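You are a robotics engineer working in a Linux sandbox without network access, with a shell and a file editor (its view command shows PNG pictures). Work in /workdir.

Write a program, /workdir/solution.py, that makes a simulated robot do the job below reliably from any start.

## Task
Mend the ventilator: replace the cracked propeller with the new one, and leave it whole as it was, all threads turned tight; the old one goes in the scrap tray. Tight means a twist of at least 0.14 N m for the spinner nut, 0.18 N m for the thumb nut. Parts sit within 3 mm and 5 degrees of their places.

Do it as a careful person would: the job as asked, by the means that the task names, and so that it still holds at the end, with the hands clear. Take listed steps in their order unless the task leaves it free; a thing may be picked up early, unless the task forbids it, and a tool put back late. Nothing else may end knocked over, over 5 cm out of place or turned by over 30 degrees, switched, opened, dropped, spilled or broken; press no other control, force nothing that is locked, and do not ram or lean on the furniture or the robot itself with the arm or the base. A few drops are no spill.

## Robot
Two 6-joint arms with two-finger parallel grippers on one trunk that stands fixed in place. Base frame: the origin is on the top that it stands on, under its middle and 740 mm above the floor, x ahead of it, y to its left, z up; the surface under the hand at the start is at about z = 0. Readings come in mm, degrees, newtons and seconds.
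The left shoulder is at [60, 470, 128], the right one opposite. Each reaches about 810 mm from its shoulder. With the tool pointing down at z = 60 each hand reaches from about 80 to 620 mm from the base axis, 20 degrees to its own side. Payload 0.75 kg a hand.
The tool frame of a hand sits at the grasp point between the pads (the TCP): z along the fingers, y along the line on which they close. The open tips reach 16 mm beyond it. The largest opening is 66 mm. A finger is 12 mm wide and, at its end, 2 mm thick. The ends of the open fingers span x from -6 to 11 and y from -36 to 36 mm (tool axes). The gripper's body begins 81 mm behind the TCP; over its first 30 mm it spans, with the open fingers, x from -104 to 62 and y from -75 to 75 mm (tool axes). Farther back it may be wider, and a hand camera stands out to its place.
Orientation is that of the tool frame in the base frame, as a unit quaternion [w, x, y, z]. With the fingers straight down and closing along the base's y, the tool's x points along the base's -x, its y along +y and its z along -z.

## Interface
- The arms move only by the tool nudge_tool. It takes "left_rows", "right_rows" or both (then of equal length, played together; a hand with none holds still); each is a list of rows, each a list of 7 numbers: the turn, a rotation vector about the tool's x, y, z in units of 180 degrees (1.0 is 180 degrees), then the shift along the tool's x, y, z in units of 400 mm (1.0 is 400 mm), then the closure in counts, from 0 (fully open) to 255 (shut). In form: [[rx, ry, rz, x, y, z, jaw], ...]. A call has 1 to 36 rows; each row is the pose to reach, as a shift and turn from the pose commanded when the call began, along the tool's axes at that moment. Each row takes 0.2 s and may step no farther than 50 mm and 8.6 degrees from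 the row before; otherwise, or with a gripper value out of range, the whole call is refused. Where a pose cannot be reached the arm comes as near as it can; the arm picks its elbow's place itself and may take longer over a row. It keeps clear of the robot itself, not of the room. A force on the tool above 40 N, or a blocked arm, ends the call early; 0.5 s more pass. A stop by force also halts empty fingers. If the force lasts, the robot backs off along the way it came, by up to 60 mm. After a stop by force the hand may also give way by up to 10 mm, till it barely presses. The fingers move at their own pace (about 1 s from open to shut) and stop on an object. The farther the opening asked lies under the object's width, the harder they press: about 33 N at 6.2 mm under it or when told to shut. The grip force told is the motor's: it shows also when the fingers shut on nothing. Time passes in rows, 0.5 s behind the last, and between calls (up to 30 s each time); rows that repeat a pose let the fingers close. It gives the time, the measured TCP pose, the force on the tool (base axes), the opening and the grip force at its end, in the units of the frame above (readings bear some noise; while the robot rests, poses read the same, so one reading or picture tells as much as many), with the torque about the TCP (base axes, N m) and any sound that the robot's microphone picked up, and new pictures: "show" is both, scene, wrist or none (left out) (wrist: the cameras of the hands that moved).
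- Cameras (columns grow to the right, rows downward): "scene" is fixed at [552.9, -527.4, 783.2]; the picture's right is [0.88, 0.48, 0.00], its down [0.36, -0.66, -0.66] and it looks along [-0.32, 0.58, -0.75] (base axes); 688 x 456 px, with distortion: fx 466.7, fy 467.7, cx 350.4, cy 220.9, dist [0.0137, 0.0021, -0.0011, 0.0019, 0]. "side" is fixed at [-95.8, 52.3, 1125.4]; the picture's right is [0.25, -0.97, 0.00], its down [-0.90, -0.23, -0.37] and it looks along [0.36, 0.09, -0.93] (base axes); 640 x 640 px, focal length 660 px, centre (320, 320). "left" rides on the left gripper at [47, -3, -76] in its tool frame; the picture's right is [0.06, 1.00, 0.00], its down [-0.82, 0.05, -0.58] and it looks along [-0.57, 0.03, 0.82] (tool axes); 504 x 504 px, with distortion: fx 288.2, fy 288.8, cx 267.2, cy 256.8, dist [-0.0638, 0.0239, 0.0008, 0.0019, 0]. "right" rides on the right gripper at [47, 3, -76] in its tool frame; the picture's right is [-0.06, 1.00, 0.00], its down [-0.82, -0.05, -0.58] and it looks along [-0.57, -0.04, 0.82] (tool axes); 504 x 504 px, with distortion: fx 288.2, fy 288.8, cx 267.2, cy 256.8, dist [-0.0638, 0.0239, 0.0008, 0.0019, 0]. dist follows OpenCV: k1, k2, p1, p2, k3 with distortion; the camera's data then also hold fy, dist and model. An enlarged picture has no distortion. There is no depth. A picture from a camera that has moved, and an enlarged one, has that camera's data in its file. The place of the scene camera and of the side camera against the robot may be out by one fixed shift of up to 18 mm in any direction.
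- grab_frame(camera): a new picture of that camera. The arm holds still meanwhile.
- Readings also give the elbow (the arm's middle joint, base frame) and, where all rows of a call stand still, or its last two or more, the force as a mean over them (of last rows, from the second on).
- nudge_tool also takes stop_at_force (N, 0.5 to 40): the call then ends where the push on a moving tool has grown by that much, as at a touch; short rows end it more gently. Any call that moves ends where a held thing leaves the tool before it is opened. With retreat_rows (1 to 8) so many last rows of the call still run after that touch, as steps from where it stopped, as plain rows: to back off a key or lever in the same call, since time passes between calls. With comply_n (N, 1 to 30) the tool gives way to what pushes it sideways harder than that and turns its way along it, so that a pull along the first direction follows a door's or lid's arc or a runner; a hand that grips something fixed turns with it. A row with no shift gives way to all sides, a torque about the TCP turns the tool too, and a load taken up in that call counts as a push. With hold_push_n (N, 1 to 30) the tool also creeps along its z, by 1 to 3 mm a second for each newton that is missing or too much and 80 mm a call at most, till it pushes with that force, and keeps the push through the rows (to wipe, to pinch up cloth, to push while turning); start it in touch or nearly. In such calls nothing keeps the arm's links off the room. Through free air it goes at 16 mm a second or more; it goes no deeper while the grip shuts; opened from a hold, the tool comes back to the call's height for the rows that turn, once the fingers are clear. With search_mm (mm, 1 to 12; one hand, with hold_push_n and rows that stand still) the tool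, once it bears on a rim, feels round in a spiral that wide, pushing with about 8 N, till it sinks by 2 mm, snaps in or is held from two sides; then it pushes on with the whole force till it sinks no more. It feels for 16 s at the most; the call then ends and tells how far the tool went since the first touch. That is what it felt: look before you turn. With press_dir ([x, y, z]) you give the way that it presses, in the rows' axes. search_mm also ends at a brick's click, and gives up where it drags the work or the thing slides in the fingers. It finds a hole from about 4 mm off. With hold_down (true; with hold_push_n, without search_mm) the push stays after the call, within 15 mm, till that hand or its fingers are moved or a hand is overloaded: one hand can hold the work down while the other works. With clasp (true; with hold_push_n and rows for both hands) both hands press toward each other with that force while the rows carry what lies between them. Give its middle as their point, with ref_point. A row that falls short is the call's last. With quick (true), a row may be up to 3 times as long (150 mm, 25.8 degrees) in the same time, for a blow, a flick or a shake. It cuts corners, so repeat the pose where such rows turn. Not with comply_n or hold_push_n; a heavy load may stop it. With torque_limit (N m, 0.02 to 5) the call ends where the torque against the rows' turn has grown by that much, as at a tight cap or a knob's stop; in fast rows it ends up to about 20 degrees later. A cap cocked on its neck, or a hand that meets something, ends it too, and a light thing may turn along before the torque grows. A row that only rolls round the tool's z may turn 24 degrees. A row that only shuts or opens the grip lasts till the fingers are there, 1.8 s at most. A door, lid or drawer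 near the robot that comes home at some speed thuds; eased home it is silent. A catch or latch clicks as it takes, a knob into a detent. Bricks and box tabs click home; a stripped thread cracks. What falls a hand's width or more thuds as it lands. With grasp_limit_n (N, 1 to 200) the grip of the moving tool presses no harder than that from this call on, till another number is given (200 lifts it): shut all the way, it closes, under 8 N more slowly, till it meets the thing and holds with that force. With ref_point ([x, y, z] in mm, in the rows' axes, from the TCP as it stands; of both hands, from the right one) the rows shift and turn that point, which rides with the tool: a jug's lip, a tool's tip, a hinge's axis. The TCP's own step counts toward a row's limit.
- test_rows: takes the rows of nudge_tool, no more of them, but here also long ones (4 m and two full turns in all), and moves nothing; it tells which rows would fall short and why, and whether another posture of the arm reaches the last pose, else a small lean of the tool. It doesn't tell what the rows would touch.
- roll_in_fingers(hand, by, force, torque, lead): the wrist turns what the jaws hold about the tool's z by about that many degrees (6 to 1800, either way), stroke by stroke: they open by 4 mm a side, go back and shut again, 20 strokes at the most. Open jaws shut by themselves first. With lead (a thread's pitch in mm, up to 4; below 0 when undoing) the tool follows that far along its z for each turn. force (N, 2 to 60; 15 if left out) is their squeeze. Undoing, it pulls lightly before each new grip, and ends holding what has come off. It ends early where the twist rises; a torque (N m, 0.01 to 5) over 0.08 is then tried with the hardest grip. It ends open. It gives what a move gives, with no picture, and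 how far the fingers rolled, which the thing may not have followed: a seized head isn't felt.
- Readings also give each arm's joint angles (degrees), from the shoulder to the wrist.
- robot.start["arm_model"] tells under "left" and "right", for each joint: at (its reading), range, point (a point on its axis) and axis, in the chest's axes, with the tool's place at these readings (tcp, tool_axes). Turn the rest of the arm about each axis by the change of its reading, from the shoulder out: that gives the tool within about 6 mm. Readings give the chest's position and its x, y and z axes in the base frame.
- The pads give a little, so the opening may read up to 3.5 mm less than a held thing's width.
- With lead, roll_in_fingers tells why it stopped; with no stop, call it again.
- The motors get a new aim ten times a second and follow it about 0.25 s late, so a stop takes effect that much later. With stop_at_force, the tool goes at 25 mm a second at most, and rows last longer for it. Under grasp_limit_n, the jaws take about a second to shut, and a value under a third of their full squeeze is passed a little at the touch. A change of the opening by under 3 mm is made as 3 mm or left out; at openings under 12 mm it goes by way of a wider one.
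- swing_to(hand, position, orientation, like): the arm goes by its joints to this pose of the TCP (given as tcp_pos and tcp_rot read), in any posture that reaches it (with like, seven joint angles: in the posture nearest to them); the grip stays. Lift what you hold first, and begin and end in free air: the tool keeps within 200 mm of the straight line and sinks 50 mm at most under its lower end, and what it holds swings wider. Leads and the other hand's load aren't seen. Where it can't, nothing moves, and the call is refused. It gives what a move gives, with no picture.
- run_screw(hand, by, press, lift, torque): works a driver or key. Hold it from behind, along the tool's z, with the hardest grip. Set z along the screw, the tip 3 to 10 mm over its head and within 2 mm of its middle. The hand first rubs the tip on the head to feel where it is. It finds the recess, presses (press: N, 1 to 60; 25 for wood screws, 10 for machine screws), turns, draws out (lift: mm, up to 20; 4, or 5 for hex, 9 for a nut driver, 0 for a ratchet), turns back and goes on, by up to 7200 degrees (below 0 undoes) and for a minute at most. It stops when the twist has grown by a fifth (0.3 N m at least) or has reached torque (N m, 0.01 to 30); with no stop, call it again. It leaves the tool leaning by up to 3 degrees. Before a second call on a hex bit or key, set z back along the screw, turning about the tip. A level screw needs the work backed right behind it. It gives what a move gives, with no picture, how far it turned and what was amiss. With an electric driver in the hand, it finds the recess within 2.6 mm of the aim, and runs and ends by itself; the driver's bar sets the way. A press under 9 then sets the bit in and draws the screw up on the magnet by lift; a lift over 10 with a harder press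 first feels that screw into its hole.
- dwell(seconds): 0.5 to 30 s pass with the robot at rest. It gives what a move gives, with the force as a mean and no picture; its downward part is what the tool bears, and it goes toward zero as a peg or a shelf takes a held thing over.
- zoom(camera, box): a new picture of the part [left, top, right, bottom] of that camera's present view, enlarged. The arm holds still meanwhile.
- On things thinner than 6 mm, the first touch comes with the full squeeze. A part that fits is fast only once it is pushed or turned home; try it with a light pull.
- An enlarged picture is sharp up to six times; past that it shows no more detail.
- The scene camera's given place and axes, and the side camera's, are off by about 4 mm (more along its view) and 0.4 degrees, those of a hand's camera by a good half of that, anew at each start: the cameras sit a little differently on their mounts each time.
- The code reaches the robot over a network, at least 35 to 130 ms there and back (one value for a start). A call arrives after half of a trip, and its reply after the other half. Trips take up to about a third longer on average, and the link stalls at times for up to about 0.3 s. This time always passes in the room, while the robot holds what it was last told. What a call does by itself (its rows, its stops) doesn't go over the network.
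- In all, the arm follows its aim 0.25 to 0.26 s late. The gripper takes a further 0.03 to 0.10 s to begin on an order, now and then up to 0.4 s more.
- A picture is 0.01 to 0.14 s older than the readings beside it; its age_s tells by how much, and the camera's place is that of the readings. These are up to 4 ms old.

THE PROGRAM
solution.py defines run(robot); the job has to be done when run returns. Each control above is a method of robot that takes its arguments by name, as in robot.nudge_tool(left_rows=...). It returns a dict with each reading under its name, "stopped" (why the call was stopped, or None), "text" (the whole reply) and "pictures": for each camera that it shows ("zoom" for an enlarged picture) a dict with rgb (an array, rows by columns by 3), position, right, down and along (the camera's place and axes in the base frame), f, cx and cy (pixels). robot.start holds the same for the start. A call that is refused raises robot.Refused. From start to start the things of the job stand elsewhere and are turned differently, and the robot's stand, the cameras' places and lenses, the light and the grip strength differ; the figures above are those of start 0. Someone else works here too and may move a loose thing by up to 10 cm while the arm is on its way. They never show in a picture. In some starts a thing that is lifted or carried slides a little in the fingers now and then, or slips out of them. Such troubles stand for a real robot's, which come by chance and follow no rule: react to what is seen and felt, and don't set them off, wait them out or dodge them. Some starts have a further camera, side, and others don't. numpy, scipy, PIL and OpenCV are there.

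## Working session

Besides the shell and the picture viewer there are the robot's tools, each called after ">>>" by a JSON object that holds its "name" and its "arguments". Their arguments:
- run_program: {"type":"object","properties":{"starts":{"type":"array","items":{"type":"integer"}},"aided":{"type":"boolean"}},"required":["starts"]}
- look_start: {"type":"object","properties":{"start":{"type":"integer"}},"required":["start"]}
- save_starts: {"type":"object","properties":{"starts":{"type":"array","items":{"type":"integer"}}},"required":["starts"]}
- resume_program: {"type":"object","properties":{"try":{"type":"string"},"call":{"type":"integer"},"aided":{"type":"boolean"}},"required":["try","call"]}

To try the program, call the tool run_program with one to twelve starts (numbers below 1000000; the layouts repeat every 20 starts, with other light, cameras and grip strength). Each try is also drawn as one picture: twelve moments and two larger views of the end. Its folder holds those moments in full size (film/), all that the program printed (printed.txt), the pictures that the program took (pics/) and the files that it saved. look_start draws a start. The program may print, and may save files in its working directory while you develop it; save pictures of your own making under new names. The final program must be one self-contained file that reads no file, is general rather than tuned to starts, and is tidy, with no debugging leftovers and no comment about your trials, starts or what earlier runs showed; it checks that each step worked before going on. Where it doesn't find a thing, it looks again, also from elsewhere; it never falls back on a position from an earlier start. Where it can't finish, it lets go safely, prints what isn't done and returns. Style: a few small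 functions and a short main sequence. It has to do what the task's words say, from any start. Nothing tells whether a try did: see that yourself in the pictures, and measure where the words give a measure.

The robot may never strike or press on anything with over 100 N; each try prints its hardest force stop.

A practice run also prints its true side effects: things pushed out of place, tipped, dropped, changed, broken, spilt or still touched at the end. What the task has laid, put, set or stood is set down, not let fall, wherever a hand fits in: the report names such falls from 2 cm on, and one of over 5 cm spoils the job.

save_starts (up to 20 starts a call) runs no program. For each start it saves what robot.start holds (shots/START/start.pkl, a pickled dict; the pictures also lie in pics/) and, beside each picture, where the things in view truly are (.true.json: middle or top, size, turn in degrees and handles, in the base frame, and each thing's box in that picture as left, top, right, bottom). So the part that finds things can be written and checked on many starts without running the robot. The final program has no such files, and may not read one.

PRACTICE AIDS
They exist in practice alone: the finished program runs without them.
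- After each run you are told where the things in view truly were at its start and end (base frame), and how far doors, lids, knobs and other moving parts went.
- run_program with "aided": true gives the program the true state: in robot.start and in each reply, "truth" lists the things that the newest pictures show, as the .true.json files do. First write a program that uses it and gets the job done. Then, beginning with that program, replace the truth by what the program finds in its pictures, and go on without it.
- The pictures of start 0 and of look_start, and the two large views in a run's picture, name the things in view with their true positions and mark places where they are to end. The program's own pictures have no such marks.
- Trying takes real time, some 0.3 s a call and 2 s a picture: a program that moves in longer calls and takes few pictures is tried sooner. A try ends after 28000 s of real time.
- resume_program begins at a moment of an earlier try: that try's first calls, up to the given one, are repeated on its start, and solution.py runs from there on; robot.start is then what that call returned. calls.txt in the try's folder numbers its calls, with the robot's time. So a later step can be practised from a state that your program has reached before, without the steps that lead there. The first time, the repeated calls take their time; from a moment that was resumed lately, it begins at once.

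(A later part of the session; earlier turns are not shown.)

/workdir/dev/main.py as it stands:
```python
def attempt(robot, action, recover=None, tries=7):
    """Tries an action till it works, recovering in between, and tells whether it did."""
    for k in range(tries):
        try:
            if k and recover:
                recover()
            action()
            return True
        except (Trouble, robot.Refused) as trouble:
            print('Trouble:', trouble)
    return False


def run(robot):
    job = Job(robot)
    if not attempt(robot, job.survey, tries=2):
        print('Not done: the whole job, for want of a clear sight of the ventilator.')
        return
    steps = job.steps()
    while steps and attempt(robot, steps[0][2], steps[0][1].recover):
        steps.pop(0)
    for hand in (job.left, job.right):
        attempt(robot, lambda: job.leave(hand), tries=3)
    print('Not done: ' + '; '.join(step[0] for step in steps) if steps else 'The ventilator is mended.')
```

```bash
cd /workdir; wc -l dev/lib.py dev/job.py dev/main.py; cat dev/mk.sh; cat dev/lib.py
```

```text
  572 dev/lib.py
  402 dev/job.py
   24 dev/main.py
  998 total
#!/bin/bash
# mk.sh experiment.py [checkpoint file]   |   mk.sh final
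cd /workdir
if [ "$1" = final ]; then cat dev/lib.py dev/job.py dev/main.py > solution.py
else { cat dev/lib.py dev/job.py dev/main.py dev/dbg.py; if [ -n "$2" ]; then echo "STATE='$(cat $2)'"; else echo "STATE=None"; fi; cat dev/$1; } > solution.py; fi
python3 -c "import ast;ast.parse(open('/workdir/solution.py').read())"
"""Mends the ventilator: swaps the cracked propeller for the new one and closes it up again.

Lengths are in mm, angles in degrees. Things are found by fitting their edges to the hand cameras' pictures. Each arm
first calibrates its joints on the louvre panel. The left hand works the nuts and the panel, the right one the propellers.
"""
import cv2
import numpy as np
from scipy import ndimage
from scipy.optimize import least_squares
from scipy.spatial.transform import Rotation

UP = np.array([0.0, 0.0, 1.0])
DOWN = np.diag([-1.0, 1.0, -1.0])


class Trouble(Exception):
    """A step did not work out."""


# ---------------------------------------------------------------- geometry

def turn(rotvec):
    return Rotation.from_rotvec(rotvec, degrees=True).as_matrix()


def turn_of(R):
    return Rotation.from_matrix(R).as_rotvec(degrees=True)


def unit(v):
    return v / np.linalg.norm(v, axis=-1, keepdims=True)


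def apart(a, b):
    """Distance between two points as seen from above."""
    return float(np.hypot(a[0] - b[0], a[1] - b[1]))


def bearing(way):
    return np.degrees(np.arctan2(way[1], way[0]))


def raised(point, z):
    return np.array([point[0], point[1], z], float)


def leaning(yaw, lean):
    """A tool that points down and by `lean` toward the bearing `yaw`, with its camera on the other side."""
    return turn(yaw * UP) @ turn((0, -lean, 0)) @ DOWN


class Pose:
    def __init__(self, p=(0, 0, 0), R=np.eye(3)):
        self.p, self.R = np.array(p, float), R

    def __call__(self, points):
        return np.asarray(points, float) @ self.R.T + self.p

    def __matmul__(self, other):
        return Pose(self(other.p), self.R @ other.R)

    def inverse(self):
        return Pose(-self.p @ self.R, self.R.T)

    def moved(self, shift=(0, 0, 0), rotvec=(0, 0, 0)):
        return Pose(self.p + shift, turn(rotvec) @ self.R)

    def levelled(self, z):
        return Pose(raised(self.p, z), turn(bearing(self.R[:, 0]) * UP))

    def near(self, other, distance, angle):
        return apart(self.p, other.p) < distance and np.linalg.norm(turn_of(self.R @ other.R.T)) < angle

    @property
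    def tilt(self):
        return np.degrees(np.arccos(min(abs(self.R[2, 2]), 1)))


# ---------------------------------------------------------------- shapes
# An edge is sampled in rows of nine: the point, the edge's direction and the way to its brighter side.

def line(a, b, bright, n):
    a, b = np.array(a, float), np.array(b, float)
    t = (np.arange(n)[:, None] + 0.5) / n
    return np.c_[a + t * (b - a), np.tile(unit(b - a), (n, 1)), np.tile(bright, (n, 1))]


def rectangle(x0, x1, y, z, inside, n):
    return np.vstack([line((x0, -y, z), (x0, y, z), (inside, 0, 0), n), line((x1, -y, z), (x1, y, z), (-inside, 0, 0), n),
                      line((x0, -y, z), (x1, -y, z), (0, inside, 0), n), line((x0, y, z), (x1, y, z), (0, -inside, 0), n)])


def circle(radius, z, inside, n):
    a = np.arange(n) * 2 * np.pi / n
    c, s, o = np.cos(a), np.sin(a), np.zeros(n)
    return np.c_[radius * c, radius * s, z + o, -s, c, o, -inside * c, -inside * s, o]


def lathed(profile):
    """All edges that may form the outline of a bright round thing with this profile of radii and heights."""
    sides = np.vstack([line((r0, 0, z0), (r1, 0, z1), UP, int(z1 - z0) // 3) for (r0, z0), (r1, z1) in zip(profile, profile[1:]) if z0 >= 3])
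    edges = np.vstack([circle(r, z, 1, 48) for r, z in profile]
                      + [(sides.reshape(-1, 3) @ turn(7.5 * k * UP)).reshape(-1, 9) for k in range(48)])
    edges[:, 6:] = unit(profile[-1][1] / 2 * UP - edges[:, :3])
    return edges


def propeller_edges():
    rim = np.array([(19.8, 6.4, 3.6), (39.2, 14.6, 3.9), (57.4, 25.1, 3.8), (60.3, 36.8, 5.8), (56.8, 47.2, 7.8),
                    (45.4, 59.0, 11.0), (30.7, 67.5, 14.4), (17.3, 68.8, 16.9), (6.8, 62.5, 18.9), (9.5, 53.2, 18.4),
                    (10.8, 43.6, 18.5), (10.4, 32.0, 18.4), (8.0, 20.1, 18.6)])
    blade = np.vstack([line(a, b, unit(np.cross(UP, b - a)), 3) for a, b in zip(rim, rim[1:])]).reshape(-1, 3)
    blades = [(blade @ turn(72 * k * UP).T).reshape(-1, 9) for k in range(5)]
    return np.vstack(blades + [circle(19, 32, 1, 40), circle(4.45, 32, -1, 16)])


class Shape:
    """Edges of a thing, the mixes of red, green and blue in which it stands out, and boxes that hide some edges.

    The edges in `outline` count only where they form it. The first `rough` edges lead a fit till it is close.
    `tilts` are the angles at which the thing can come to rest.
    """

    def __init__(self, edges, tints=((0.5, 0.3, 0.2),), solids=(), outline=(), rough=None, yaws=(0,), tilts=(0,), least=60):
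        self.edges, self.rounded = np.vstack([*outline, edges]), len(outline)
        self.tints, self.solids, self.rough = np.float32(tints), solids, rough or len(self.edges)
        self.yaws, self.tilts, self.least = yaws, tilts, least

    def resting(self, tilt):
        """The poses of the thing lying at that tilt on a surface."""
        if tilt == 0:
            return [Pose(R=turn(yaw * UP)) for yaw in self.yaws]
        R = turn((0, tilt, 0))
        points = self.edges[:, :3] @ R.T
        rest = Pose(-raised(points.mean(0), points[:, 2].min()), R)
        return [Pose(R=turn(yaw * UP)) @ rest for yaw in range(0, 360 if tilt < 180 else 1, 30)]


FINGERS = Shape(np.vstack([edge for s in (-1, 1) for edge in (
    line((7.7, s * 32.9, 15.55), (-0.3, s * 32.9, 15.55), (0, -s, 0), 10),
    line((-2.37, s * 33.19, 12.55), (-11.72, s * 35.7, -14.45), (-1, 0, 0), 12),
    line((9.3, s * 35.63, 12.55), (14.34, s * 48.73, -14.45), (1, 0, 0), 12))]), least=45)
FINGER_OUTLINE = np.array([(-0.3, 0, 15.6), (7.7, 0, 15.6), (14.3, 15.7, -14.5), (17.5, 24, -31.5), (26.5, 36, -44.5),
                           (24, 70, -44.5), (-25, 70, -62), (-13, 4, -62), (-11.7, 2.7, -14.5)])
PANEL = Shape(np.vstack([rectangle(-127, 102, 102, 5, 1, 40), rectangle(-76, 76, 76, 21, 1, 25), rectangle(-72, 72, 72, 21, -1, 25)]
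                        + [line((x + 2 * s, -70, 20.4), (x + 2 * s, 70, 20.4), (-s, 0, 0), 8)
                           for x in range(-54, 55, 18) for s in (-1, 1)]),
              solids=[((-73, -73, 5), (73, 73, 17)), ((-29, -8, 21), (29, 8, 42)), ((-121, -14, 5.5), (-93, 14, 27))],
              rough=160, yaws=range(-30, 31, 5), least=70)
THUMB_NUT = Shape(np.vstack([circle(3.3, z, -1, 32) for z in (0, 20)]), [(0.9, 0, -1)], [((-9, -9, -0.3), (9, 9, 20.3))],
                  lathed([(7.2, 0), (13.35, 7), (13.35, 19.1), (12.7, 20)]), tilts=(0, 46, 90, 180), least=22)
SPINNER = Shape(circle(4.25, 0, -1, 32), [(1.5, -1.2, 0), (-0.6, 0, 1.8)], [((-9, -9, -0.3), (9, 9, 25))],
                lathed([(15.9, 0), (16, 3), (15.9, 17), (14.3, 21), (8.5, 24), (4.8, 25)]), tilts=(0, 90, 180), least=20)
BLADES = dict(edges=propeller_edges(), solids=[((-16, -16, 0), (16, 16, 31.5))], yaws=range(0, 72, 9), least=45)
NEW_PROPELLER = Shape(tints=[(-0.8, 0, 1)], **BLADES)
OLD_PROPELLER = Shape(tints=[(1, 0, -1.4), (-0.7, 2.2, -0.5)], **BLADES)
TRAY = Shape(rectangle(-90, 90, 90, 30, 1, 30), [(1, -1, 0)], yaws=range(-45, 45, 6), least=35)


def hidden(points, eye, solids):
    out, d = np.zeros(len(points), bool), eye - points + 1e-9
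    for low, high in solids:
        t0, t1 = (np.array(low) - points) / d, (np.array(high) - points) / d
        enter, leave = np.minimum(t0, t1).max(1), np.maximum(t0, t1).min(1)
        out |= (leave > np.maximum(enter, 0.005)) & (enter < 1)
    return out


# ---------------------------------------------------------------- pictures
# How freely a fit may shift and turn a shape.
FREE = (30, 30, 30, 30, 30, 30)
UPRIGHT = (30, 30, 30, 0.001, 0.001, 0.001)
STANDING = (30, 30, 0.001, 0.001, 0.001, 0.001)
LYING = (30, 30, 0.001, 0.001, 0.001, 100)
THREADED = (0.1, 0.1, 30, 0.001, 0.001, 0.001)


def sample(image, uv):
    return ndimage.map_coordinates(image, [uv[..., 1], uv[..., 0]], order=1, mode='nearest')


def best_of(fits):
    return max(filter(None, fits), key=lambda pose: pose.hits * pose.share, default=None)


class View:
    def __init__(self, picture):
        self.rgb = np.asarray(picture['rgb'])
        axes = np.array([picture['right'], picture['down'], picture['along']], float).T
        self.pose = Pose(picture['position'], Rotation.from_matrix(axes).as_matrix())
        self.f = np.array([picture['f'], picture.get('fy', picture['f'])], float)
        self.centre = np.array([picture['cx'], picture['cy']], float)
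        self.dist = np.array(picture.get('dist', np.zeros(5)), float)
        self.size = np.array(self.rgb.shape[1::-1])
        self.clear = np.ones(self.rgb.shape[:2], np.uint8)

    def blank(self, outline):
        corners = [np.int32(outline.round())]
        cv2.polylines(cv2.fillPoly(self.clear, corners, 0), corners, True, 0, 6)

    def image(self, shape, blur):
        return cv2.GaussianBlur((self.rgb.astype(np.float32) @ shape.tints.T).min(2), (0, 0), blur)

    def project(self, points):
        q = (points - self.pose.p) @ self.pose.R
        depth = np.maximum(q[..., 2], 1.0)
        x, y = np.clip(q[..., 0] / depth, -2, 2), np.clip(q[..., 1] / depth, -2, 2)
        k1, k2, p1, p2, k3 = self.dist
        r2 = x * x + y * y
        g = 1 + r2 * (k1 + r2 * (k2 + r2 * k3))
        return np.stack([x * g + 2 * p1 * x * y + p2 * (r2 + 2 * x * x),
                         y * g + 2 * p2 * x * y + p1 * (r2 + 2 * y * y)], -1) * self.f + self.centre

    def trace(self, shape, pose):
        """The shape's edges in the picture: pixels, their directions along and across, and which of them can show."""
        points, ways, bright = np.split(shape.edges, 3, 1)
        uv = self.project(pose(points))
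        along = unit(self.project(pose(points + 0.5 * ways)) - uv + 1e-9)
        across = along[:, ::-1] * [-1, 1]
        across *= np.sign(((self.project(pose(points + 0.5 * bright)) - uv) * across).sum(1, keepdims=True))
        shows = ~hidden(points, pose.inverse()(self.pose.p), shape.solids)
        if shape.rounded:
            inside = (uv * across).sum(1) - (across @ uv.T).min(1)
            shows[:shape.rounded] = inside[:shape.rounded] < 0.15
        return uv, along, across, shows

    def match(self, shape, pose, reach, image):
        """Looks across each edge for the nearest strong step in brightness."""
        uv, along, across, shows = self.trace(shape, pose)
        shows &= ((uv > 4) & (uv < self.size - 5)).all(1) & (sample(self.clear, uv) > 0)
        shows[shape.rough:] &= reach < 5
        s = np.arange(-reach - 1, reach + 1.1, 0.5)
        spots = uv[:, None] + across[:, None] * s[:, None]
        profile = np.mean([sample(image, spots + k * along[:, None]) for k in range(-2, 3)], 0)
        rise = profile[:, 2:] - profile[:, :-2]
        a, b, c, s = rise[:, :-2], rise[:, 1:-1], rise[:, 2:], s[2:-2]
        score = (b >= a) * (b > c) * (b > 3) * np.minimum(b, 25) * np.exp(-(s / reach) ** 2)
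        best = np.arange(len(uv)), score.argmax(1)
        offset = s[best[1]] + 0.25 * (a - c)[best] / np.minimum((a - 2 * b + c)[best], -1e-6)
        return shows, shows & (score[best] > 0), uv + across * offset[:, None], across

    def fit(self, shape, start, slack=FREE, reaches=(10, 6, 4, 3, 2, 2)):
        """The pose near `start` at which the shape's edges lie on the picture's, or None."""
        image, pose, x = self.image(shape, 0.7), start, np.zeros(6)
        for reach in reaches:
            shows, found, uv, across = self.match(shape, pose, reach, image)

            def misfit(x):
                off = self.project(start.moved(x[:3], x[3:])(shape.edges[found, :3])) - uv[found]
                return (off * across[found]).sum(1)

            def cost(x):
                r = misfit(x) * 5 / reach
                return np.r_[np.sign(r) * np.sqrt(np.log1p(r * r)) * reach / 5, x / slack]
            x = least_squares(cost, x, method='lm', max_nfev=100).x
            pose = start.moved(x[:3], x[3:])
        pose.hits = int((np.abs(misfit(x)) < (1.5 if shape.rounded else 0.8)).sum())
        pose.share = pose.hits / max(shows.sum(), 1)
        pose.match = np.exp(-misfit(x) ** 2).sum() / max(shows.sum(), 1)
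        return pose if pose.hits >= shape.least and pose.share > 0.5 else None

    def search(self, shape, around, span, tilt):
        """The likeliest poses of the shape, resting at that tilt up to `span` from `around`."""
        blur = 1.5 if shape.rounded else 3
        soft = self.image(shape, blur)
        slope = np.dstack([cv2.Sobel(soft, cv2.CV_32F, 1, 0), cv2.Sobel(soft, cv2.CV_32F, 0, 1)]) / 8
        slope *= (self.clear / (np.linalg.norm(slope, axis=2) + 3))[..., None]
        slope[[0, -1]] = slope[:, [0, -1]] = 0
        steps = np.arange(-span, span + 1, 1.6 * blur * np.linalg.norm(around.p - self.pose.p) / self.f[0])
        shifts = np.stack(np.meshgrid(steps, steps, [0]), -1).reshape(-1, 3)
        found = []
        for rest in shape.resting(tilt):
            pose = around @ rest
            _, _, across, shows = self.trace(shape, pose)
            score, some = np.zeros(len(shifts)), np.flatnonzero(shows)[::1 + shows.sum() // (45 if tilt else 90)]
            for k in some:
                u, v = np.clip(self.project(pose(shape.edges[k, :3]) + shifts).round().astype(int), 0, self.size - 1).T
                score += np.maximum(slope[v, u] @ across[k], 0) ** 2 / len(some)
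            for _ in range(2):
                best = score.argmax()
                found.append((score[best], pose.moved(shifts[best])))
                score[np.linalg.norm(shifts - shifts[best], axis=1) < 15] = 0
        return [pose for _, pose in sorted(found, key=lambda item: -item[0])[:4]]

    def stands_out(self, shape, pose):
        """Whether a rounded shape differs from its background nearly all round."""
        uv, _, across, shows = (rows[:shape.rounded] for rows in self.trace(shape, pose))
        image = self.image(shape, 0.7)
        steps = (sample(image, uv + 3 * across) - sample(image, uv - 3 * across))[shows & (sample(self.clear, uv) > 0)]
        return (steps > 10).sum() > 0.75 * len(steps)

    def find(self, shape, around, span):
        """The pose of the shape up to `span` from `around`, or None. A rounded one is sought on the table, any way up."""
        if shape.rounded:
            fits = [self.fit(shape, pose, LYING if tilt % 180 else STANDING, (5, 3, 2, 2))
                    for tilt in shape.tilts for pose in self.search(shape, around.levelled(0), span, tilt)]
            return max((pose for pose in fits if pose and self.stands_out(shape, pose)), key=lambda pose: pose.match, default=None)
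        fits = [self.fit(shape, pose, FREE, (14, 10, 6, 4, 3, 2, 2)) for pose in self.search(shape, around, span, 0)]
        return best_of(pose for pose in fits if pose and pose.tilt < 12 and abs(pose.p[2] - around.p[2]) < 30)


# ---------------------------------------------------------------- arms

JOINTS = [0, 1, 3, 4, 5, 6]
STICTION = np.array([0.15, 1.0, 0.48, 0.2, 0.28, 0.2])
REACH = 580
WRIST = 200
FINGERTIP = np.array([0, 0, 16])
CLEAR = 160


class Hand:
    """One arm. Its true joint angles are the readings `q` plus `error`; they trail the commanded `aim` by `sag` and friction.

    Each arm has a frame of its own, within a few centimetres of the base frame; `fan` is the ventilator's pose in it.
    """

    def __init__(self, robot, name):
        self.robot, self.name, self.jaw, self.fan = robot, name, 0, None
        self.load, self.load_width, self.held = None, 0, None
        model, chest = robot.start['arm_model'][name], np.array(robot.start['chest position'])
        self.zero, self.range = np.array(model['at'])[JOINTS], np.array(model['range'])[JOINTS]
        self.pivots = np.array(model['point'])[JOINTS] + chest
        self.axes = unit(np.array(model['axis'])[JOINTS])
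        self.home = Pose(model['tcp'] + chest, Rotation.from_matrix(np.array(model['tool_axes']).T).as_matrix())
        self.shoulder = raised(self.pivots[0], self.pivots[1, 2])
        self.sense = float(np.sign(self.axes[5] @ self.home.R[:, 2]))
        self.read(robot.start)
        self.aim, self.sag, self.stiction = self.q.copy(), np.zeros(6), STICTION.copy()
        self.error, self.rise, self.lean = np.zeros(6), 0, 0
        self.mount = self.pose.inverse() @ View(robot.start['pictures'][name]).pose

    def forward(self, q, tip=(0, 0, 0)):
        """The tool's pose, and how a degree of each joint shifts the point `tip` and turns the tool."""
        link, pivots, axes = Pose(), [], []
        for R, pivot, axis in zip(turn(self.axes * (q - self.zero)[:, None]), self.pivots, self.axes):
            pivots.append(link(pivot))
            axes.append(link.R @ axis)
            link = link @ Pose(pivot - R @ pivot, R)
        tool = link @ self.home
        return tool, np.vstack([np.radians(np.cross(axes, tool(tip) - pivots)).T, np.transpose(axes)])

    def truly(self, q, tip=(0, 0, 0)):
        tool, J = self.forward(q + self.error, tip)
        return Pose(tool.p + self.rise * UP, tool.R), J

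    def solve(self, goal, q):
        """The readings near `q` at which the tool is truly at `goal`. A light pull keeps a straight wrist from flipping."""
        pull = np.diag([1e-4, 1e-4, 1e-4, 0.01, 1e-4, 1e-4])
        for _ in range(40):
            tool, J = self.truly(q)
            miss = np.r_[goal.p - tool.p, turn_of(goal.R @ tool.R.T)]
            step = np.linalg.solve(J.T @ J + pull, J.T @ miss - pull[3] * (q + self.error))
            q = q + step / max(1, np.abs(step).max() / 15)
            if np.abs(step).max() < 0.002 and np.abs(miss).max() < 3 and (self.range[:, 0] < q).all() and (q < self.range[:, 1]).all():
                return q
        raise Trouble(f'the {self.name} arm cannot reach {goal.p.round()}')

    def reaches(self, pose):
        return np.linalg.norm(pose((0, 0, -WRIST)) - self.shoulder) < REACH

    def facing(self, point, lean=0, swing=0):
        """The tool turned away from the shoulder (and on by `swing`), its fingers leaning outward."""
        return leaning(bearing(point - self.shoulder) + swing, lean)

    def lookout(self, point, height, back=30, swing=0):
        """A pose within reach from which the camera has `point` in clear view."""
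        R = self.facing(point, 0, swing)
        pose = Pose(raised(point, height) + back * R[:, 0], R)
        while not self.reaches(pose):
            pose = pose.moved(-5 * UP if pose.p[2] > CLEAR + 25 else 5 * unit(raised(self.shoulder - pose.p, 0)))
        return pose

    @property
    def pose(self):
        return self.truly(self.q)[0]

    @property
    def wrist(self):
        return self.q[5] * self.sense

    @property
    def foot(self):
        return self.pose(self.held.p)

    def read(self, reply):
        name = self.name
        self.width, self.twist = reply[name + '_width'], reply[name + '_moment'][2]
        q = np.array(reply[name + '_joint angles'])[JOINTS]
        tool, J = self.forward(q)
        self.q = q + np.linalg.solve(J[:3].T @ J[:3] + 3 * np.eye(6), J[:3].T @ (reply[name + '_tcp_pos'] - tool.p))
        return reply

    def send(self, rows, aim, may_stop=False, **options):
        reply = self.read(self.robot.nudge_tool(**{self.name + '_rows': rows}, **options))
        self.aim = aim
        if 'out of reach' in reply['text'] and not reply['stopped'] and np.abs(aim - self.q).max() > 7:
            reply = self.swing(aim)
        stopped = reply['stopped']
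        if stopped:
            self.aim = self.q.copy()
        if self.load and self.width < self.load_width - 6:
            part, self.load = self.load, None
            part.pose = (self.pose @ self.held).levelled(0)
            raise Trouble(f'the {part.name} slipped out of the fingers')
        if stopped and not may_stop:
            raise Trouble(f'the {self.name} arm was {stopped}')
        return stopped

    def swing(self, aim):
        """Goes by the joints, which gets through a straight wrist where rows give up."""
        goal = self.forward(aim)[0]
        return self.read(self.robot.swing_to(hand=self.name, position=goal.p.tolist(), like=np.insert(aim, 2, 0).tolist(),
                                             orientation=np.roll(Rotation.from_matrix(goal.R).as_quat(), 1).tolist()))

    def play(self, aims, may_stop=False):
        for first in range(0, len(aims), 36):
            origin, part = self.forward(self.aim)[0].inverse(), aims[first:first + 36]
            steps = [origin @ self.forward(q)[0] for q in part]
            rows = [[*(turn_of(s.R) / 180).tolist(), *(s.p / 400).tolist(), self.jaw] for s in steps]
            if self.send(rows, part[-1], may_stop):
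                break

    def move(self, goal, step=25, press=False, gain=0.4):
        """Goes straight to `goal`, leading each joint by its friction. With `press` the lead stays on."""
        here = self.pose
        shift, rotvec = goal.p - here.p, turn_of(goal.R @ here.R.T)
        n = int(np.ceil(max(np.linalg.norm(shift) / step, np.linalg.norm(rotvec) / 5, 1)))
        q, aims = self.q, []
        for k in np.arange(1, n + 1) / n:
            before, q = q, self.solve(here.moved(k * shift, k * rotvec), q)
            way = np.clip((q - before) / 0.06, -1, 1)
            aims.append(q + self.sag + self.stiction * way)
        self.play([(self.aim + aims[0]) / 2] + aims + [aims[-1], aims[-1]] + ([] if press else [q + self.sag]), press)
        if not press:
            short = np.clip(q - self.q, -1, 1) * (0.7 if np.linalg.norm(shift) > 30 else gain)
            self.sag = self.sag + 0.7 * short
            self.stiction = np.clip(self.stiction + 0.3 * short * way, 0.5 * STICTION, 1.6 * STICTION)

    def travel(self, goal, height=CLEAR):
        """Up to `height`, across, and on to `goal`, with the wrist wound the right way round."""
        here, wrist = self.pose, self.sense * self.solve(goal, np.r_[self.q[:5], 0])[5]
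        far = not here.near(goal, 15, 20)
        if far and here.p[2] < height - 10:
            self.move(Pose(raised(here.p, height), here.R))
        if abs(wrist - self.wrist) > 100:
            self.wind_to(wrist)
        if far and goal.p[2] < height - 10:
            self.move(Pose(raised(goal.p, height), goal.R))
        self.move(goal)

    def trim(self, point, tip=(0, 0, 0), within=0.6):
        """Brings the tool's point `tip` over `point` with the two joints that stick least."""
        for _ in range(6):
            tool, J = self.truly(self.q, tip)
            if apart(point, tool(tip)) < within:
                break
            lever, step = J[:2, [0, 4]], np.zeros(6)
            step[[0, 4]] = np.clip(np.linalg.solve(lever, (point - tool(tip))[:2]), -1.5, 1.5)
            step[[0, 4]] *= np.abs(step[[0, 4]]) * np.linalg.norm(lever, axis=0) > 0.5 * within
            q = self.q + step
            rest = np.where(step, q + self.sag, self.aim)
            self.play([rest + self.stiction * np.sign(step)] * 2 + [rest])
            self.sag = self.sag + 0.4 * np.clip(q - self.q, -0.5, 0.5) * (step != 0)

    def settle(self, goal, tip=(0, 0, 0), within=0.6):
        for _ in range(3):
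            self.move(goal, 8, gain=0.7)
            if abs(self.pose.p[2] - goal.p[2]) < 1.5 and apart(self.pose.p, goal.p) < 2.5:
                break
        self.trim(goal(tip), tip, within)

    def dip(self, depth):
        """Presses the tool down by the shoulder alone, which keeps it from drifting sideways."""
        step = np.zeros(6)
        step[1] = -depth / self.truly(self.q)[1][2, 1]
        start = self.q + self.sag + self.stiction * np.sign(step)
        self.play([start + k * step for k in (0, 0.25, 0.5, 0.75, 1, 1, 1)], may_stop=True)

    def roll(self, degrees, step=23.5, **options):
        """Turns the tool about its fingers, clockwise as seen from the wrist."""
        n = int(np.ceil(abs(degrees) / step)) or 1
        angles = (degrees * np.arange(1, n + 1) / n + 180) % 360 - 180
        rows = [[0, 0, float(a) / 180, 0, 0, 0, self.jaw] for a in angles]
        return self.send(rows, self.aim + [0, 0, 0, 0, 0, degrees * self.sense], bool(options), **options)

    def wind_to(self, angle, **options):
        return self.roll(angle - self.aim[5] * self.sense, **options)

    def relax(self):
        self.play([self.q + self.sag])

    def open(self, width=66):
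        self.load, self.jaw = None, int(round(255 * (1 - width / 66)))
        self.play([self.aim])

    def close(self, part):
        self.jaw = 255
        self.play([self.aim])
        if not -8 < self.width - part.width < 4:
            raise Trouble(f'the fingers closed to {self.width} mm, not on the {part.name}')
        self.load, self.load_width, self.held = part, self.width, self.pose.inverse() @ part.pose

    def holding(self, point, R):
        """The tool's pose, turned much like `R`, that has the held part upright with its foot at `point`."""
        R = turn(np.degrees(np.cross(R @ self.held.R[:, 2], UP))) @ R
        return Pose(point - R @ self.held.p, R)

    def look(self, ignore=()):
        """A picture with the fingers blanked out, and with them each heap of points in `ignore`."""
        view = View(self.robot.grab_frame(camera=self.name)['pictures'][self.name])
        view.pose = self.pose @ self.mount
        for side in (-1, 1):
            view.blank(view.project(self.pose((FINGER_OUTLINE + (0, self.width / 2, 0)) * (1, side, 1))))
        for points in ignore:
            view.blank(cv2.convexHull(np.float32(view.project(points))))
        return view

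    def seek(self, name, shape, around, height=200, span=160, ignore=()):
        """Looks for a thing from above `around` and then from the places round about."""
        for offset in ((0, 0), (-110, 0), (0, 110), (0, -110), (50, 0), (-110, 110), (-110, -110)):
            spot = around.moved((*offset, 0))
            if apart(spot.p, self.shoulder) > 200:
                self.travel(self.lookout(spot.p, height))
                seen = self.look(ignore).find(shape, spot, span)
                if seen:
                    return seen
        raise Trouble(f'the {name} is nowhere to be seen')

    def place_camera(self, spot):
        """Measures where the camera sits from the open fingertips in its picture, over some spot where they stand out."""
        for offset in ((0, 0, 0), (0, -40, 0), (-40, 40, 0), (40, 40, 0)):
            self.travel(self.lookout(spot + offset, 290), 270)
            view = self.look()
            view.pose, view.clear = self.mount, np.ones_like(view.clear)
            tips = best_of(view.fit(FINGERS, Pose(), UPRIGHT, (reach, 0.7 * reach, 8, 4, 2, 2)) for reach in (4, 10, 20, 30))
            if tips:
                self.mount = tips.inverse() @ self.mount
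                return
        raise Trouble(f'the {self.name} camera does not show its fingers')

    def calibrate(self, seat, guess):
        """Looks at the panel on its `seat` from several sides, to learn the arm's errors and the ventilator's pose."""
        self.fan = self.seek('ventilator', PANEL, guess @ Pose(seat), 290, 230).levelled(0)
        mount, sightings = self.mount, []
        for height, back, swing in ((280, 150, 0), (210, 90, -45), (185, 30, 0), (210, 90, 45), (185, 130, 15),
                                    (250, 60, -20), (250, 60, 30), (220, 110, -10)):
            self.travel(self.lookout(self.fan.p, height, back, swing))
            view = self.look()
            seen = view.find(PANEL, self.fan @ Pose(seat), 40)
            if seen and seen.hits > 270:
                sightings.append((self.q, view.pose.inverse() @ seen))
                self.explain(sightings, seat, mount)
            if len(sightings) == 5:
                break
        if len(sightings) < 3:
            raise Trouble(f'the {self.name} camera does not show the ventilator clearly')

    def explain(self, sightings, seat, mount):
        """Takes on the joint errors, height, camera tilt and ventilator pose that agree best with the sightings."""
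        fan, spread = self.fan, (0.3, 0.4, 3, 2, 4, 2, 0.3, 0.3, 100, 100, 20)

        def misfit(x):
            self.error, self.rise = np.r_[0, x[:5]], x[5]
            self.mount = Pose(FINGERTIP, turn((x[6], x[7], 0))) @ Pose(-FINGERTIP) @ mount
            self.fan = fan.moved((x[8], x[9], 0), x[10] * UP)
            offs = [(self.fan @ Pose(seat)).inverse() @ self.truly(q)[0] @ self.mount @ seen for q, seen in sightings]
            return np.r_[np.ravel([(off.p / 0.3, turn_of(off.R) / 0.1) for off in offs]), x / spread]
        near = least_squares(misfit, np.zeros(11), method='lm').x
        misfit(least_squares(misfit, near, loss='soft_l1', max_nfev=30).x)
```

```bash
cd /workdir; cat dev/job.py
```

```text
# ---------------------------------------------------------------- handling the parts

CARRY = 128
STROKE = 165
THREAD_TURNS = 6
ROLL_FRICTION = 0.05
GRIPPER = np.array([(x, y, z) for x0, x1, half, z in ((-2, 9, 36, 16), (-12, 15, 49, -14), (-22, 27, 70, -45), (-104, 62, 75, -81))
                    for x in np.linspace(x0, x1, 7) for y in np.linspace(-half, half, 7)])
# Boxes that the gripper keeps out of: the housing, the grille, its handle, and the leaflet's side of the table.
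OBSTACLES = np.array([[(-131, -106, -9), (106, 106, 94)], [(-80, -80, 0), (80, 80, 110)], [(-33, -12, 0), (33, 12, 131)],
                      [(70, 106, -9), (900, 900, 60)], [(100, 106, 0), (900, 900, 300)]])


class Part:
    """A part that `hand` takes `width` wide at its point `grip`, with the tool's point `pad`.

    `seat` is where its foot belongs on the ventilator, `entry` the height of the stud or shaft that it goes over, and
    `parking` where it may wait meanwhile. `fitted` tells whether it is on the ventilator. It is not sought on `lookalikes`.
    """
    pad, lookalikes = np.zeros(3), ()

    def __init__(self, name, hand, shape, width, grip, seat, entry, parking=()):
        self.name, self.hand, self.shape, self.width, self.grip = name, hand, shape, width, grip
        self.seat, self.entry = hand.fan @ Pose(seat), entry
        self.parking = [hand.fan((x, y, 0)) for x, y in parking]
        self.pose, self.fitted = self.seat, True

    def attitude(self, pose):
        """How the tool is turned to handle the part at `pose`."""
        return self.hand.fan.R @ DOWN

    def grasp(self, back=0, R=None):
        R = self.attitude(self.pose) if R is None else R
        return Pose(self.pose(self.grip) - R @ self.pad - back * R[:, 2], R)

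    def take(self):
        self.hand.open(self.width + 15)
        self.hand.settle(self.grasp(), self.pad)
        self.hand.close(self)

    def seek(self):
        bulks = [pose(part.shape.edges[:, :3]) for part in self.lookalikes for pose in (part.seat, part.pose)]
        ignore = [np.vstack([points, points * (1, 1, 0)]) for points in bulks]
        return self.hand.seek(self.name, self.shape, self.pose, ignore=ignore).levelled(0)

    def approach(self):
        """Brings the open fingers just over the loose part, looking again there in case it has been moved."""
        hand = self.hand
        hand.open()
        self.pose = self.seek()
        for back in (70, 30, 30, 30, 30, 30):
            goal = self.grasp(back)
            hand.travel(goal)
            self.pose = hand.look().find(self.shape, self.pose, 25) or self.seek()
            if back == 30 and goal.near(self.grasp(back), 6, 12) and goal.near(hand.pose, 20, 12):
                return
        raise Trouble(f'the {self.name} does not stay where it is seen')

    def fetch(self):
        if self.hand.load is not self:
            self.approach()
            self.parking = self.parking or [self.pose.p]
            self.take()
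            self.hand.move(self.hand.pose.moved(30 * UP), 10)
        self.check_hold()

    def check_hold(self):
        """Measures how the part sits in the fingers, in which it may have slid down."""
        hand = self.hand
        view, known, slack = hand.look(), hand.pose @ hand.held, UPRIGHT if self.shape.rounded else FREE
        seen = best_of(view.fit(self.shape, known.moved(-slide * UP), slack) for slide in (0, 4, 8, 12))
        if seen:
            hand.held = hand.pose.inverse() @ seen

    def carry(self, foot, R):
        self.hand.travel(self.hand.holding(foot, R), self.hand.holding(CARRY * UP, R).p[2])
        self.check_hold()

    def lower(self, foot, R):
        """Presses the held part down toward `foot` and gives how far above that it stays."""
        self.hand.move(self.hand.holding(foot - 4 * UP, R), 5, press=True)
        return self.hand.foot[2] - foot[2]

    def let_go(self):
        hand = self.hand
        self.pose = (hand.pose @ hand.held).levelled(hand.foot[2])
        hand.relax()
        hand.open(self.width + 15)
        hand.move(hand.pose.moved(35 * UP), 12)

    def set_down(self, spots):
        for spot in spots:
            R = self.attitude(Pose(spot, self.seat.R))
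            self.carry(spot + 35 * UP, R)
            if self.lower(spot, R) < 6:
                self.let_go()
                self.pose = self.pose.levelled(spot[2])
                return
        raise Trouble(f'there is no room to set the {self.name} down')

    def aligned(self):
        """How the tool is turned to put the held part on its seat."""
        return self.attitude(self.seat)

    def slide_on(self, aim):
        """Lowers the part from just over its stud or shaft and tells whether it went on."""
        self.hand.dip(self.hand.foot[2] - self.entry + 8.5)
        return self.lower(raised(aim, self.entry - 6.5), self.aligned()) < 2.5 and self.lower(self.seat.p, self.aligned()) < 3

    def insert(self):
        """Sets the held part on its stud or shaft; where it catches, tries again a little to each side."""
        hand = self.hand
        self.carry(raised(self.seat.p, self.entry + 20), self.aligned())
        for radius, angle in [(0, 0), (0, 0)] + [(r, a + 25 * r) for r in (1.2, 2.4) for a in range(0, 360, 60)]:
            aim = self.seat.p + turn(angle * UP) @ (radius, 0, 0)
            hand.settle(hand.holding(raised(aim, self.entry + 4), self.aligned()), hand.held.p, 0.4)
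            if self.slide_on(aim):
                self.fitted = True
                return
            hand.move(hand.holding(raised(self.seat.p, self.entry + 10), self.aligned()), 8)
            self.check_hold()
        raise Trouble(f'the {self.name} does not go on')

    def on_seat(self, view):
        return view.find(self.shape, self.seat, 8)

    def sits(self, seen):
        return apart(seen.p, self.seat.p) < 3 and seen.p[2] - self.seat.p[2] < 2.5 and seen.tilt < 3

    def inspect(self):
        """Looks for the part at its seat and gives the pose that it is seen in there, or None."""
        self.hand.open()
        for back in (35, 60):
            goal = Pose(self.seat(self.grip), self.attitude(self.seat)) @ Pose(-self.pad - (0, 0, back))
            self.hand.travel(goal)
            seen = self.on_seat(self.hand.look())
            if seen:
                return seen
        return None

    def take_off(self):
        self.pose = self.inspect() or self.pose
        self.take()
        self.fitted = False
        self.hand.move(self.hand.pose.moved((self.entry + 14 - self.pose.p[2]) * UP), 6)

    def fasten(self):
        if self.hand.load:
            self.let_go()

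    def remove(self):
        if self.fitted:
            self.take_off()
        self.fetch()
        self.set_down(self.parking)

    def install(self):
        if not self.fitted:
            self.fetch()
            self.insert()
        self.fasten()
        seen = self.inspect()
        if not seen:
            raise Trouble(f'the {self.name} is not to be seen in its place')
        if not self.sits(seen):
            self.take_off()
            raise Trouble(f'the {self.name} did not sit right')

    def recover(self):
        """After a mishap: frees the hand from a fitted part, and looks whether the part is on the ventilator."""
        hand = self.hand
        hand.relax()
        if self.fitted or not hand.load:
            hand.open(min(self.width + 20, 66))
            hand.move(hand.pose.moved(max(min(CLEAR - hand.pose.p[2], 50), 0) * UP), 12)
            seen = self.inspect()
            self.pose, self.fitted = seen or self.pose, bool(seen)


class Panel(Part):
    def attitude(self, pose):
        return pose.R @ DOWN

    def aligned(self):
        return self.seat.R @ self.hand.held.R.T


class Propeller(Part):
    pad = np.array([3.5, 0, 10])

    def attitude(self, pose):
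        return self.hand.facing(pose.p, self.hand.lean)


class Nut(Part):
    """A part on a thread of that `pitch`, which it is `turns` short of having run down; it is tight at the twist `due`."""
    pad = np.array([0, 0, 10])

    def __init__(self, *part, pitch, due):
        super().__init__(*part)
        self.pitch, self.due, self.turns = pitch, due, 0
        self.bench = self.hand.fan((-10, 205, 0))

    def attitude(self, pose):
        """On the table, the way with most room round the fingers; aslant for a fallen nut that lies ready on the bench."""
        hand, top = self.hand, pose.R[:, 2]
        if pose.p[2] > 50:
            return super().attitude(pose)
        middle, outward = pose(self.grip), hand.facing(pose.p)
        if top[2] < 0.9 and apart(middle, self.bench) < 45 and (top[2] < -0.9 or unit(raised(top, 0)) @ outward[:, 0] > 0.87):
            return min((hand.facing(middle, 30) @ turn(roll * UP) for roll in (168, -168, 158, -158)), key=lambda R: abs(top @ R[:, 1]))
        yaws = bearing(top) + np.array([0, 180, 10, 190, 90, 270]) if abs(top[2]) < 0.9 else \
            bearing(hand.fan.R[:, 0]) + np.array([0, -90, 90, 180, -45, 45, -135, 135])
        ways = [leaning(yaw, lean) for yaw in yaws for lean in (0, 15, -15) if leaning(yaw, 0)[:, 0] @ outward[:, 0] > -0.975]
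        return min(ways, key=lambda R: self.crowding(Pose(middle - R @ self.pad, R)) - 0.5 * R[2, 2] ** 2)

    def crowding(self, tool):
        points = self.hand.fan.inverse()(tool(GRIPPER))[:, None]
        pedestal = np.linalg.norm((tool(GRIPPER) - self.hand.shoulder)[:, :2], axis=1) < 100
        return ((points > OBSTACLES[:, 0]) & (points < OBSTACLES[:, 1])).all(2).sum() + pedestal.sum()

    def fetch(self):
        """Picks the nut up straight; if it has fallen over or must be taken aslant, stands it on the bench first."""
        for _ in range(8):
            super().fetch()
            if self.hand.held.R[2, 2] < -0.99:
                return
            self.turn_over()
        raise Trouble(f'the {self.name} does not stand up')

    def turn_over(self):
        """Lays the held nut on the bench with its top toward the shoulder; taken from there, it is turned toward upright."""
        hand = self.hand
        R, top, height = hand.pose.R, hand.pose.R @ hand.held.R[:, 2], CLEAR
        if hand.pose.tilt > 22:
            R, height = hand.facing(self.bench, min(np.degrees(np.arccos(-top @ R[:, 2])), 51)), 60
        else:
            R = turn((bearing(hand.shoulder - self.bench) + 12 - bearing(top if abs(top[2]) < 0.9 else R[:, 0])) * UP) @ R
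        points = (Pose(R=R) @ hand.held)(self.shape.edges[:, :3])
        goal = Pose(self.bench - raised(points.mean(0), points[:, 2].min()), R)
        hand.travel(goal.moved(25 * UP), height)
        hand.move(goal.moved(-3 * UP), 5, press=True)
        self.let_go()

    def on_seat(self, view):
        return best_of(view.fit(self.shape, self.seat.moved(z * UP), THREADED, (5, 3, 2, 2)) for z in (0, 3, 6))

    def sits(self, seen):
        return super().sits(seen) and self.turns < 1

    def slide_on(self, aim):
        hand, self.turns = self.hand, THREAD_TURNS
        start = self.seat.p[2] + THREAD_TURNS * self.pitch
        hand.dip(hand.foot[2] - start + 2.5)
        return hand.foot[2] - start < 6 and self.lower(raised(aim, start), self.aligned()) < 1.8 and apart(hand.foot, self.seat.p) < 4

    def regrip(self, wrist):
        """Lets go of the nut, winds the wrist to `wrist` and takes the nut again."""
        hand = self.hand
        hand.relax()
        hand.open(self.width + 10)
        hand.wind_to(wrist)
        self.pose = self.seat.moved(np.clip(self.turns, 0, THREAD_TURNS) * self.pitch * UP)
        goal = self.grasp(R=hand.holding(self.pose.p, hand.pose.R).R)
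        if abs(goal.p[2] - hand.pose.p[2]) > 2.5 or hand.pose.tilt > 1.5:
            hand.settle(goal, within=1.2)
        hand.trim(goal.p, within=1.2)
        hand.close(self)

    def reach_for(self):
        if self.hand.load is not self:
            self.pose = self.seat.moved(np.clip(self.turns, 0, THREAD_TURNS) * self.pitch * UP)
            self.hand.travel(self.grasp(35))
            self.take()

    def take_off(self):
        """Unscrews the nut stroke by stroke, till it follows a light pull."""
        hand = self.hand
        self.reach_for()
        for _ in range(14):
            self.regrip(STROKE)
            hand.wind_to(-STROKE)
            self.turns += STROKE / 180
            if self.turns > THREAD_TURNS:
                before = hand.pose
                hand.move(before.moved(10 * UP), press=True)
                if hand.pose.p[2] - before.p[2] > 4.5:
                    self.fitted = False
                    hand.move(hand.holding(raised(self.seat.p, CARRY), before.R), 8)
                    return
        raise Trouble(f'the {self.name} does not come off')

    def fasten(self):
        """Runs the nut down stroke by stroke, the last turn slowly, and tightens it."""
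        hand, idle = self.hand, [ROLL_FRICTION]
        self.reach_for()
        hand.relax()
        hand.move(hand.pose.moved(-UP), press=True)
        for _ in range(12):
            before = hand.wrist
            stopped = hand.wind_to(STROKE, step=23.5 if self.turns > 1.2 else 9.6, torque_limit=0.1)
            self.turns -= (hand.wrist - before) / 360
            if not stopped:
                idle.append(hand.twist)
            elif self.tighten(np.median(idle)):
                self.turns = max(self.turns, 0)
                self.let_go()
                return
            self.regrip(-STROKE)
        raise Trouble(f'the {self.name} does not tighten')

    def tighten(self, idle):
        """Turns on in small steps till the twist is well over what is due, or the fingers slip at no less than that."""
        hand, twists = self.hand, []
        if hand.wrist > STROKE - 40:
            self.regrip(0)
        for _ in range(12):
            hand.roll(3)
            twists.append(hand.twist - idle)
            if len(twists) > 1 and np.mean(twists[-2:]) > 1.6 * self.due:
                return True
        return np.sort(twists)[-4:].mean() > 1.2 * self.due


# ---------------------------------------------------------------- the job

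PANEL_SEAT = (0, 0, 85)
LEFT_REST = np.array([170, 290, 0])
RIGHT_REST = np.array([190, -290, 0])


class Job:
    def __init__(self, robot):
        self.left, self.right = Hand(robot, 'left'), Hand(robot, 'right')

    def rest(self, hand):
        hand.travel(hand.lookout(LEFT_REST if hand is self.left else RIGHT_REST, 250))

    def leave(self, hand):
        """Lets go of what the hand still holds, where that is safe, and takes the hand out of the way."""
        part = hand.load
        if part and part.fitted:
            part.let_go()
        elif part:
            part.set_down(part.parking)
        self.rest(hand)

    def survey(self):
        """Calibrates both arms on the ventilator and lays out where its parts sit and may be parked."""
        left, right = self.left, self.right
        right.place_camera(RIGHT_REST)
        left.place_camera(np.array([200, 70, 0]))
        left.calibrate(PANEL_SEAT, Pose((250, 60, 0)))
        self.rest(left)
        right.calibrate(PANEL_SEAT, left.fan)
        self.rest(right)
        top = right.fan((0, 0, CLEAR + 5))
        right.lean = next((a for a in range(45) if right.reaches(Pose(top, right.facing(top, a)))), 45)
        aside = 200 - left.fan.p[1]
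        self.thumb = Nut('thumb nut', left, THUMB_NUT, 25.7, (0, 0, 11), (-107, 0, 90), 104, [(-95, 180), (-95, 230)], pitch=1, due=0.18)
        self.spinner = Nut('spinner nut', left, SPINNER, 30, (0, 0, 10.5), (0, 0, 70), 84, [(-10, 205), (-10, 255)], pitch=1.25, due=0.14)
        self.panel = Panel('louvre panel', left, PANEL, 13.5, (-7, 0, 38), PANEL_SEAT, 104, [(-265, aside), (-265, aside + 40)])
        self.old = Propeller('cracked propeller', right, OLD_PROPELLER, 37.5, (0, 0, 28.5), (0, 0, 38), 84)
        self.new = Propeller('new propeller', right, NEW_PROPELLER, 37.5, (0, 0, 28.5), (0, 0, 38), 84)
        self.thumb.lookalikes = self.spinner.lookalikes = [self.panel]
        self.new.pose, self.new.fitted = Pose((170, -170, 0)), False
        self.tray = right.fan.moved((60, -240, 0))

    def scrap(self):
        """Takes the cracked propeller off, noting where the shaft is, and lays it in the tray."""
        hand, old = self.right, self.old
        self.rest(self.left)
        if not hand.load:
            hand.open()
            self.tray = hand.seek('scrap tray', TRAY, self.tray, 230).levelled(0)
        old.parking = [self.tray((0, 0, 4))]
        if old.fitted:
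            old.take_off()
            self.new.seat = old.pose
        old.fetch()
        old.set_down(old.parking)
        hand.open()
        self.tray = hand.seek('scrap tray', TRAY, self.tray, 230).levelled(0)
        old.pose = hand.seek(old.name, old.shape, old.pose)
        if np.abs(self.tray.inverse()(old.pose.p)).max() > 20:
            raise Trouble('the cracked propeller is not in the tray')

    def renew(self):
        self.new.install()
        self.rest(self.right)

    def steps(self):
        return [('take the thumb nut off', self.thumb, self.thumb.remove),
                ('take the louvre panel off', self.panel, self.panel.remove),
                ('take the spinner nut off', self.spinner, self.spinner.remove),
                ('put the cracked propeller in the scrap tray', self.old, self.scrap),
                ('fit the new propeller', self.new, self.renew),
                ('screw the spinner nut on', self.spinner, self.spinner.install),
                ('put the louvre panel back', self.panel, self.panel.install),
                ('screw the thumb nut on', self.thumb, self.thumb.install)]
```

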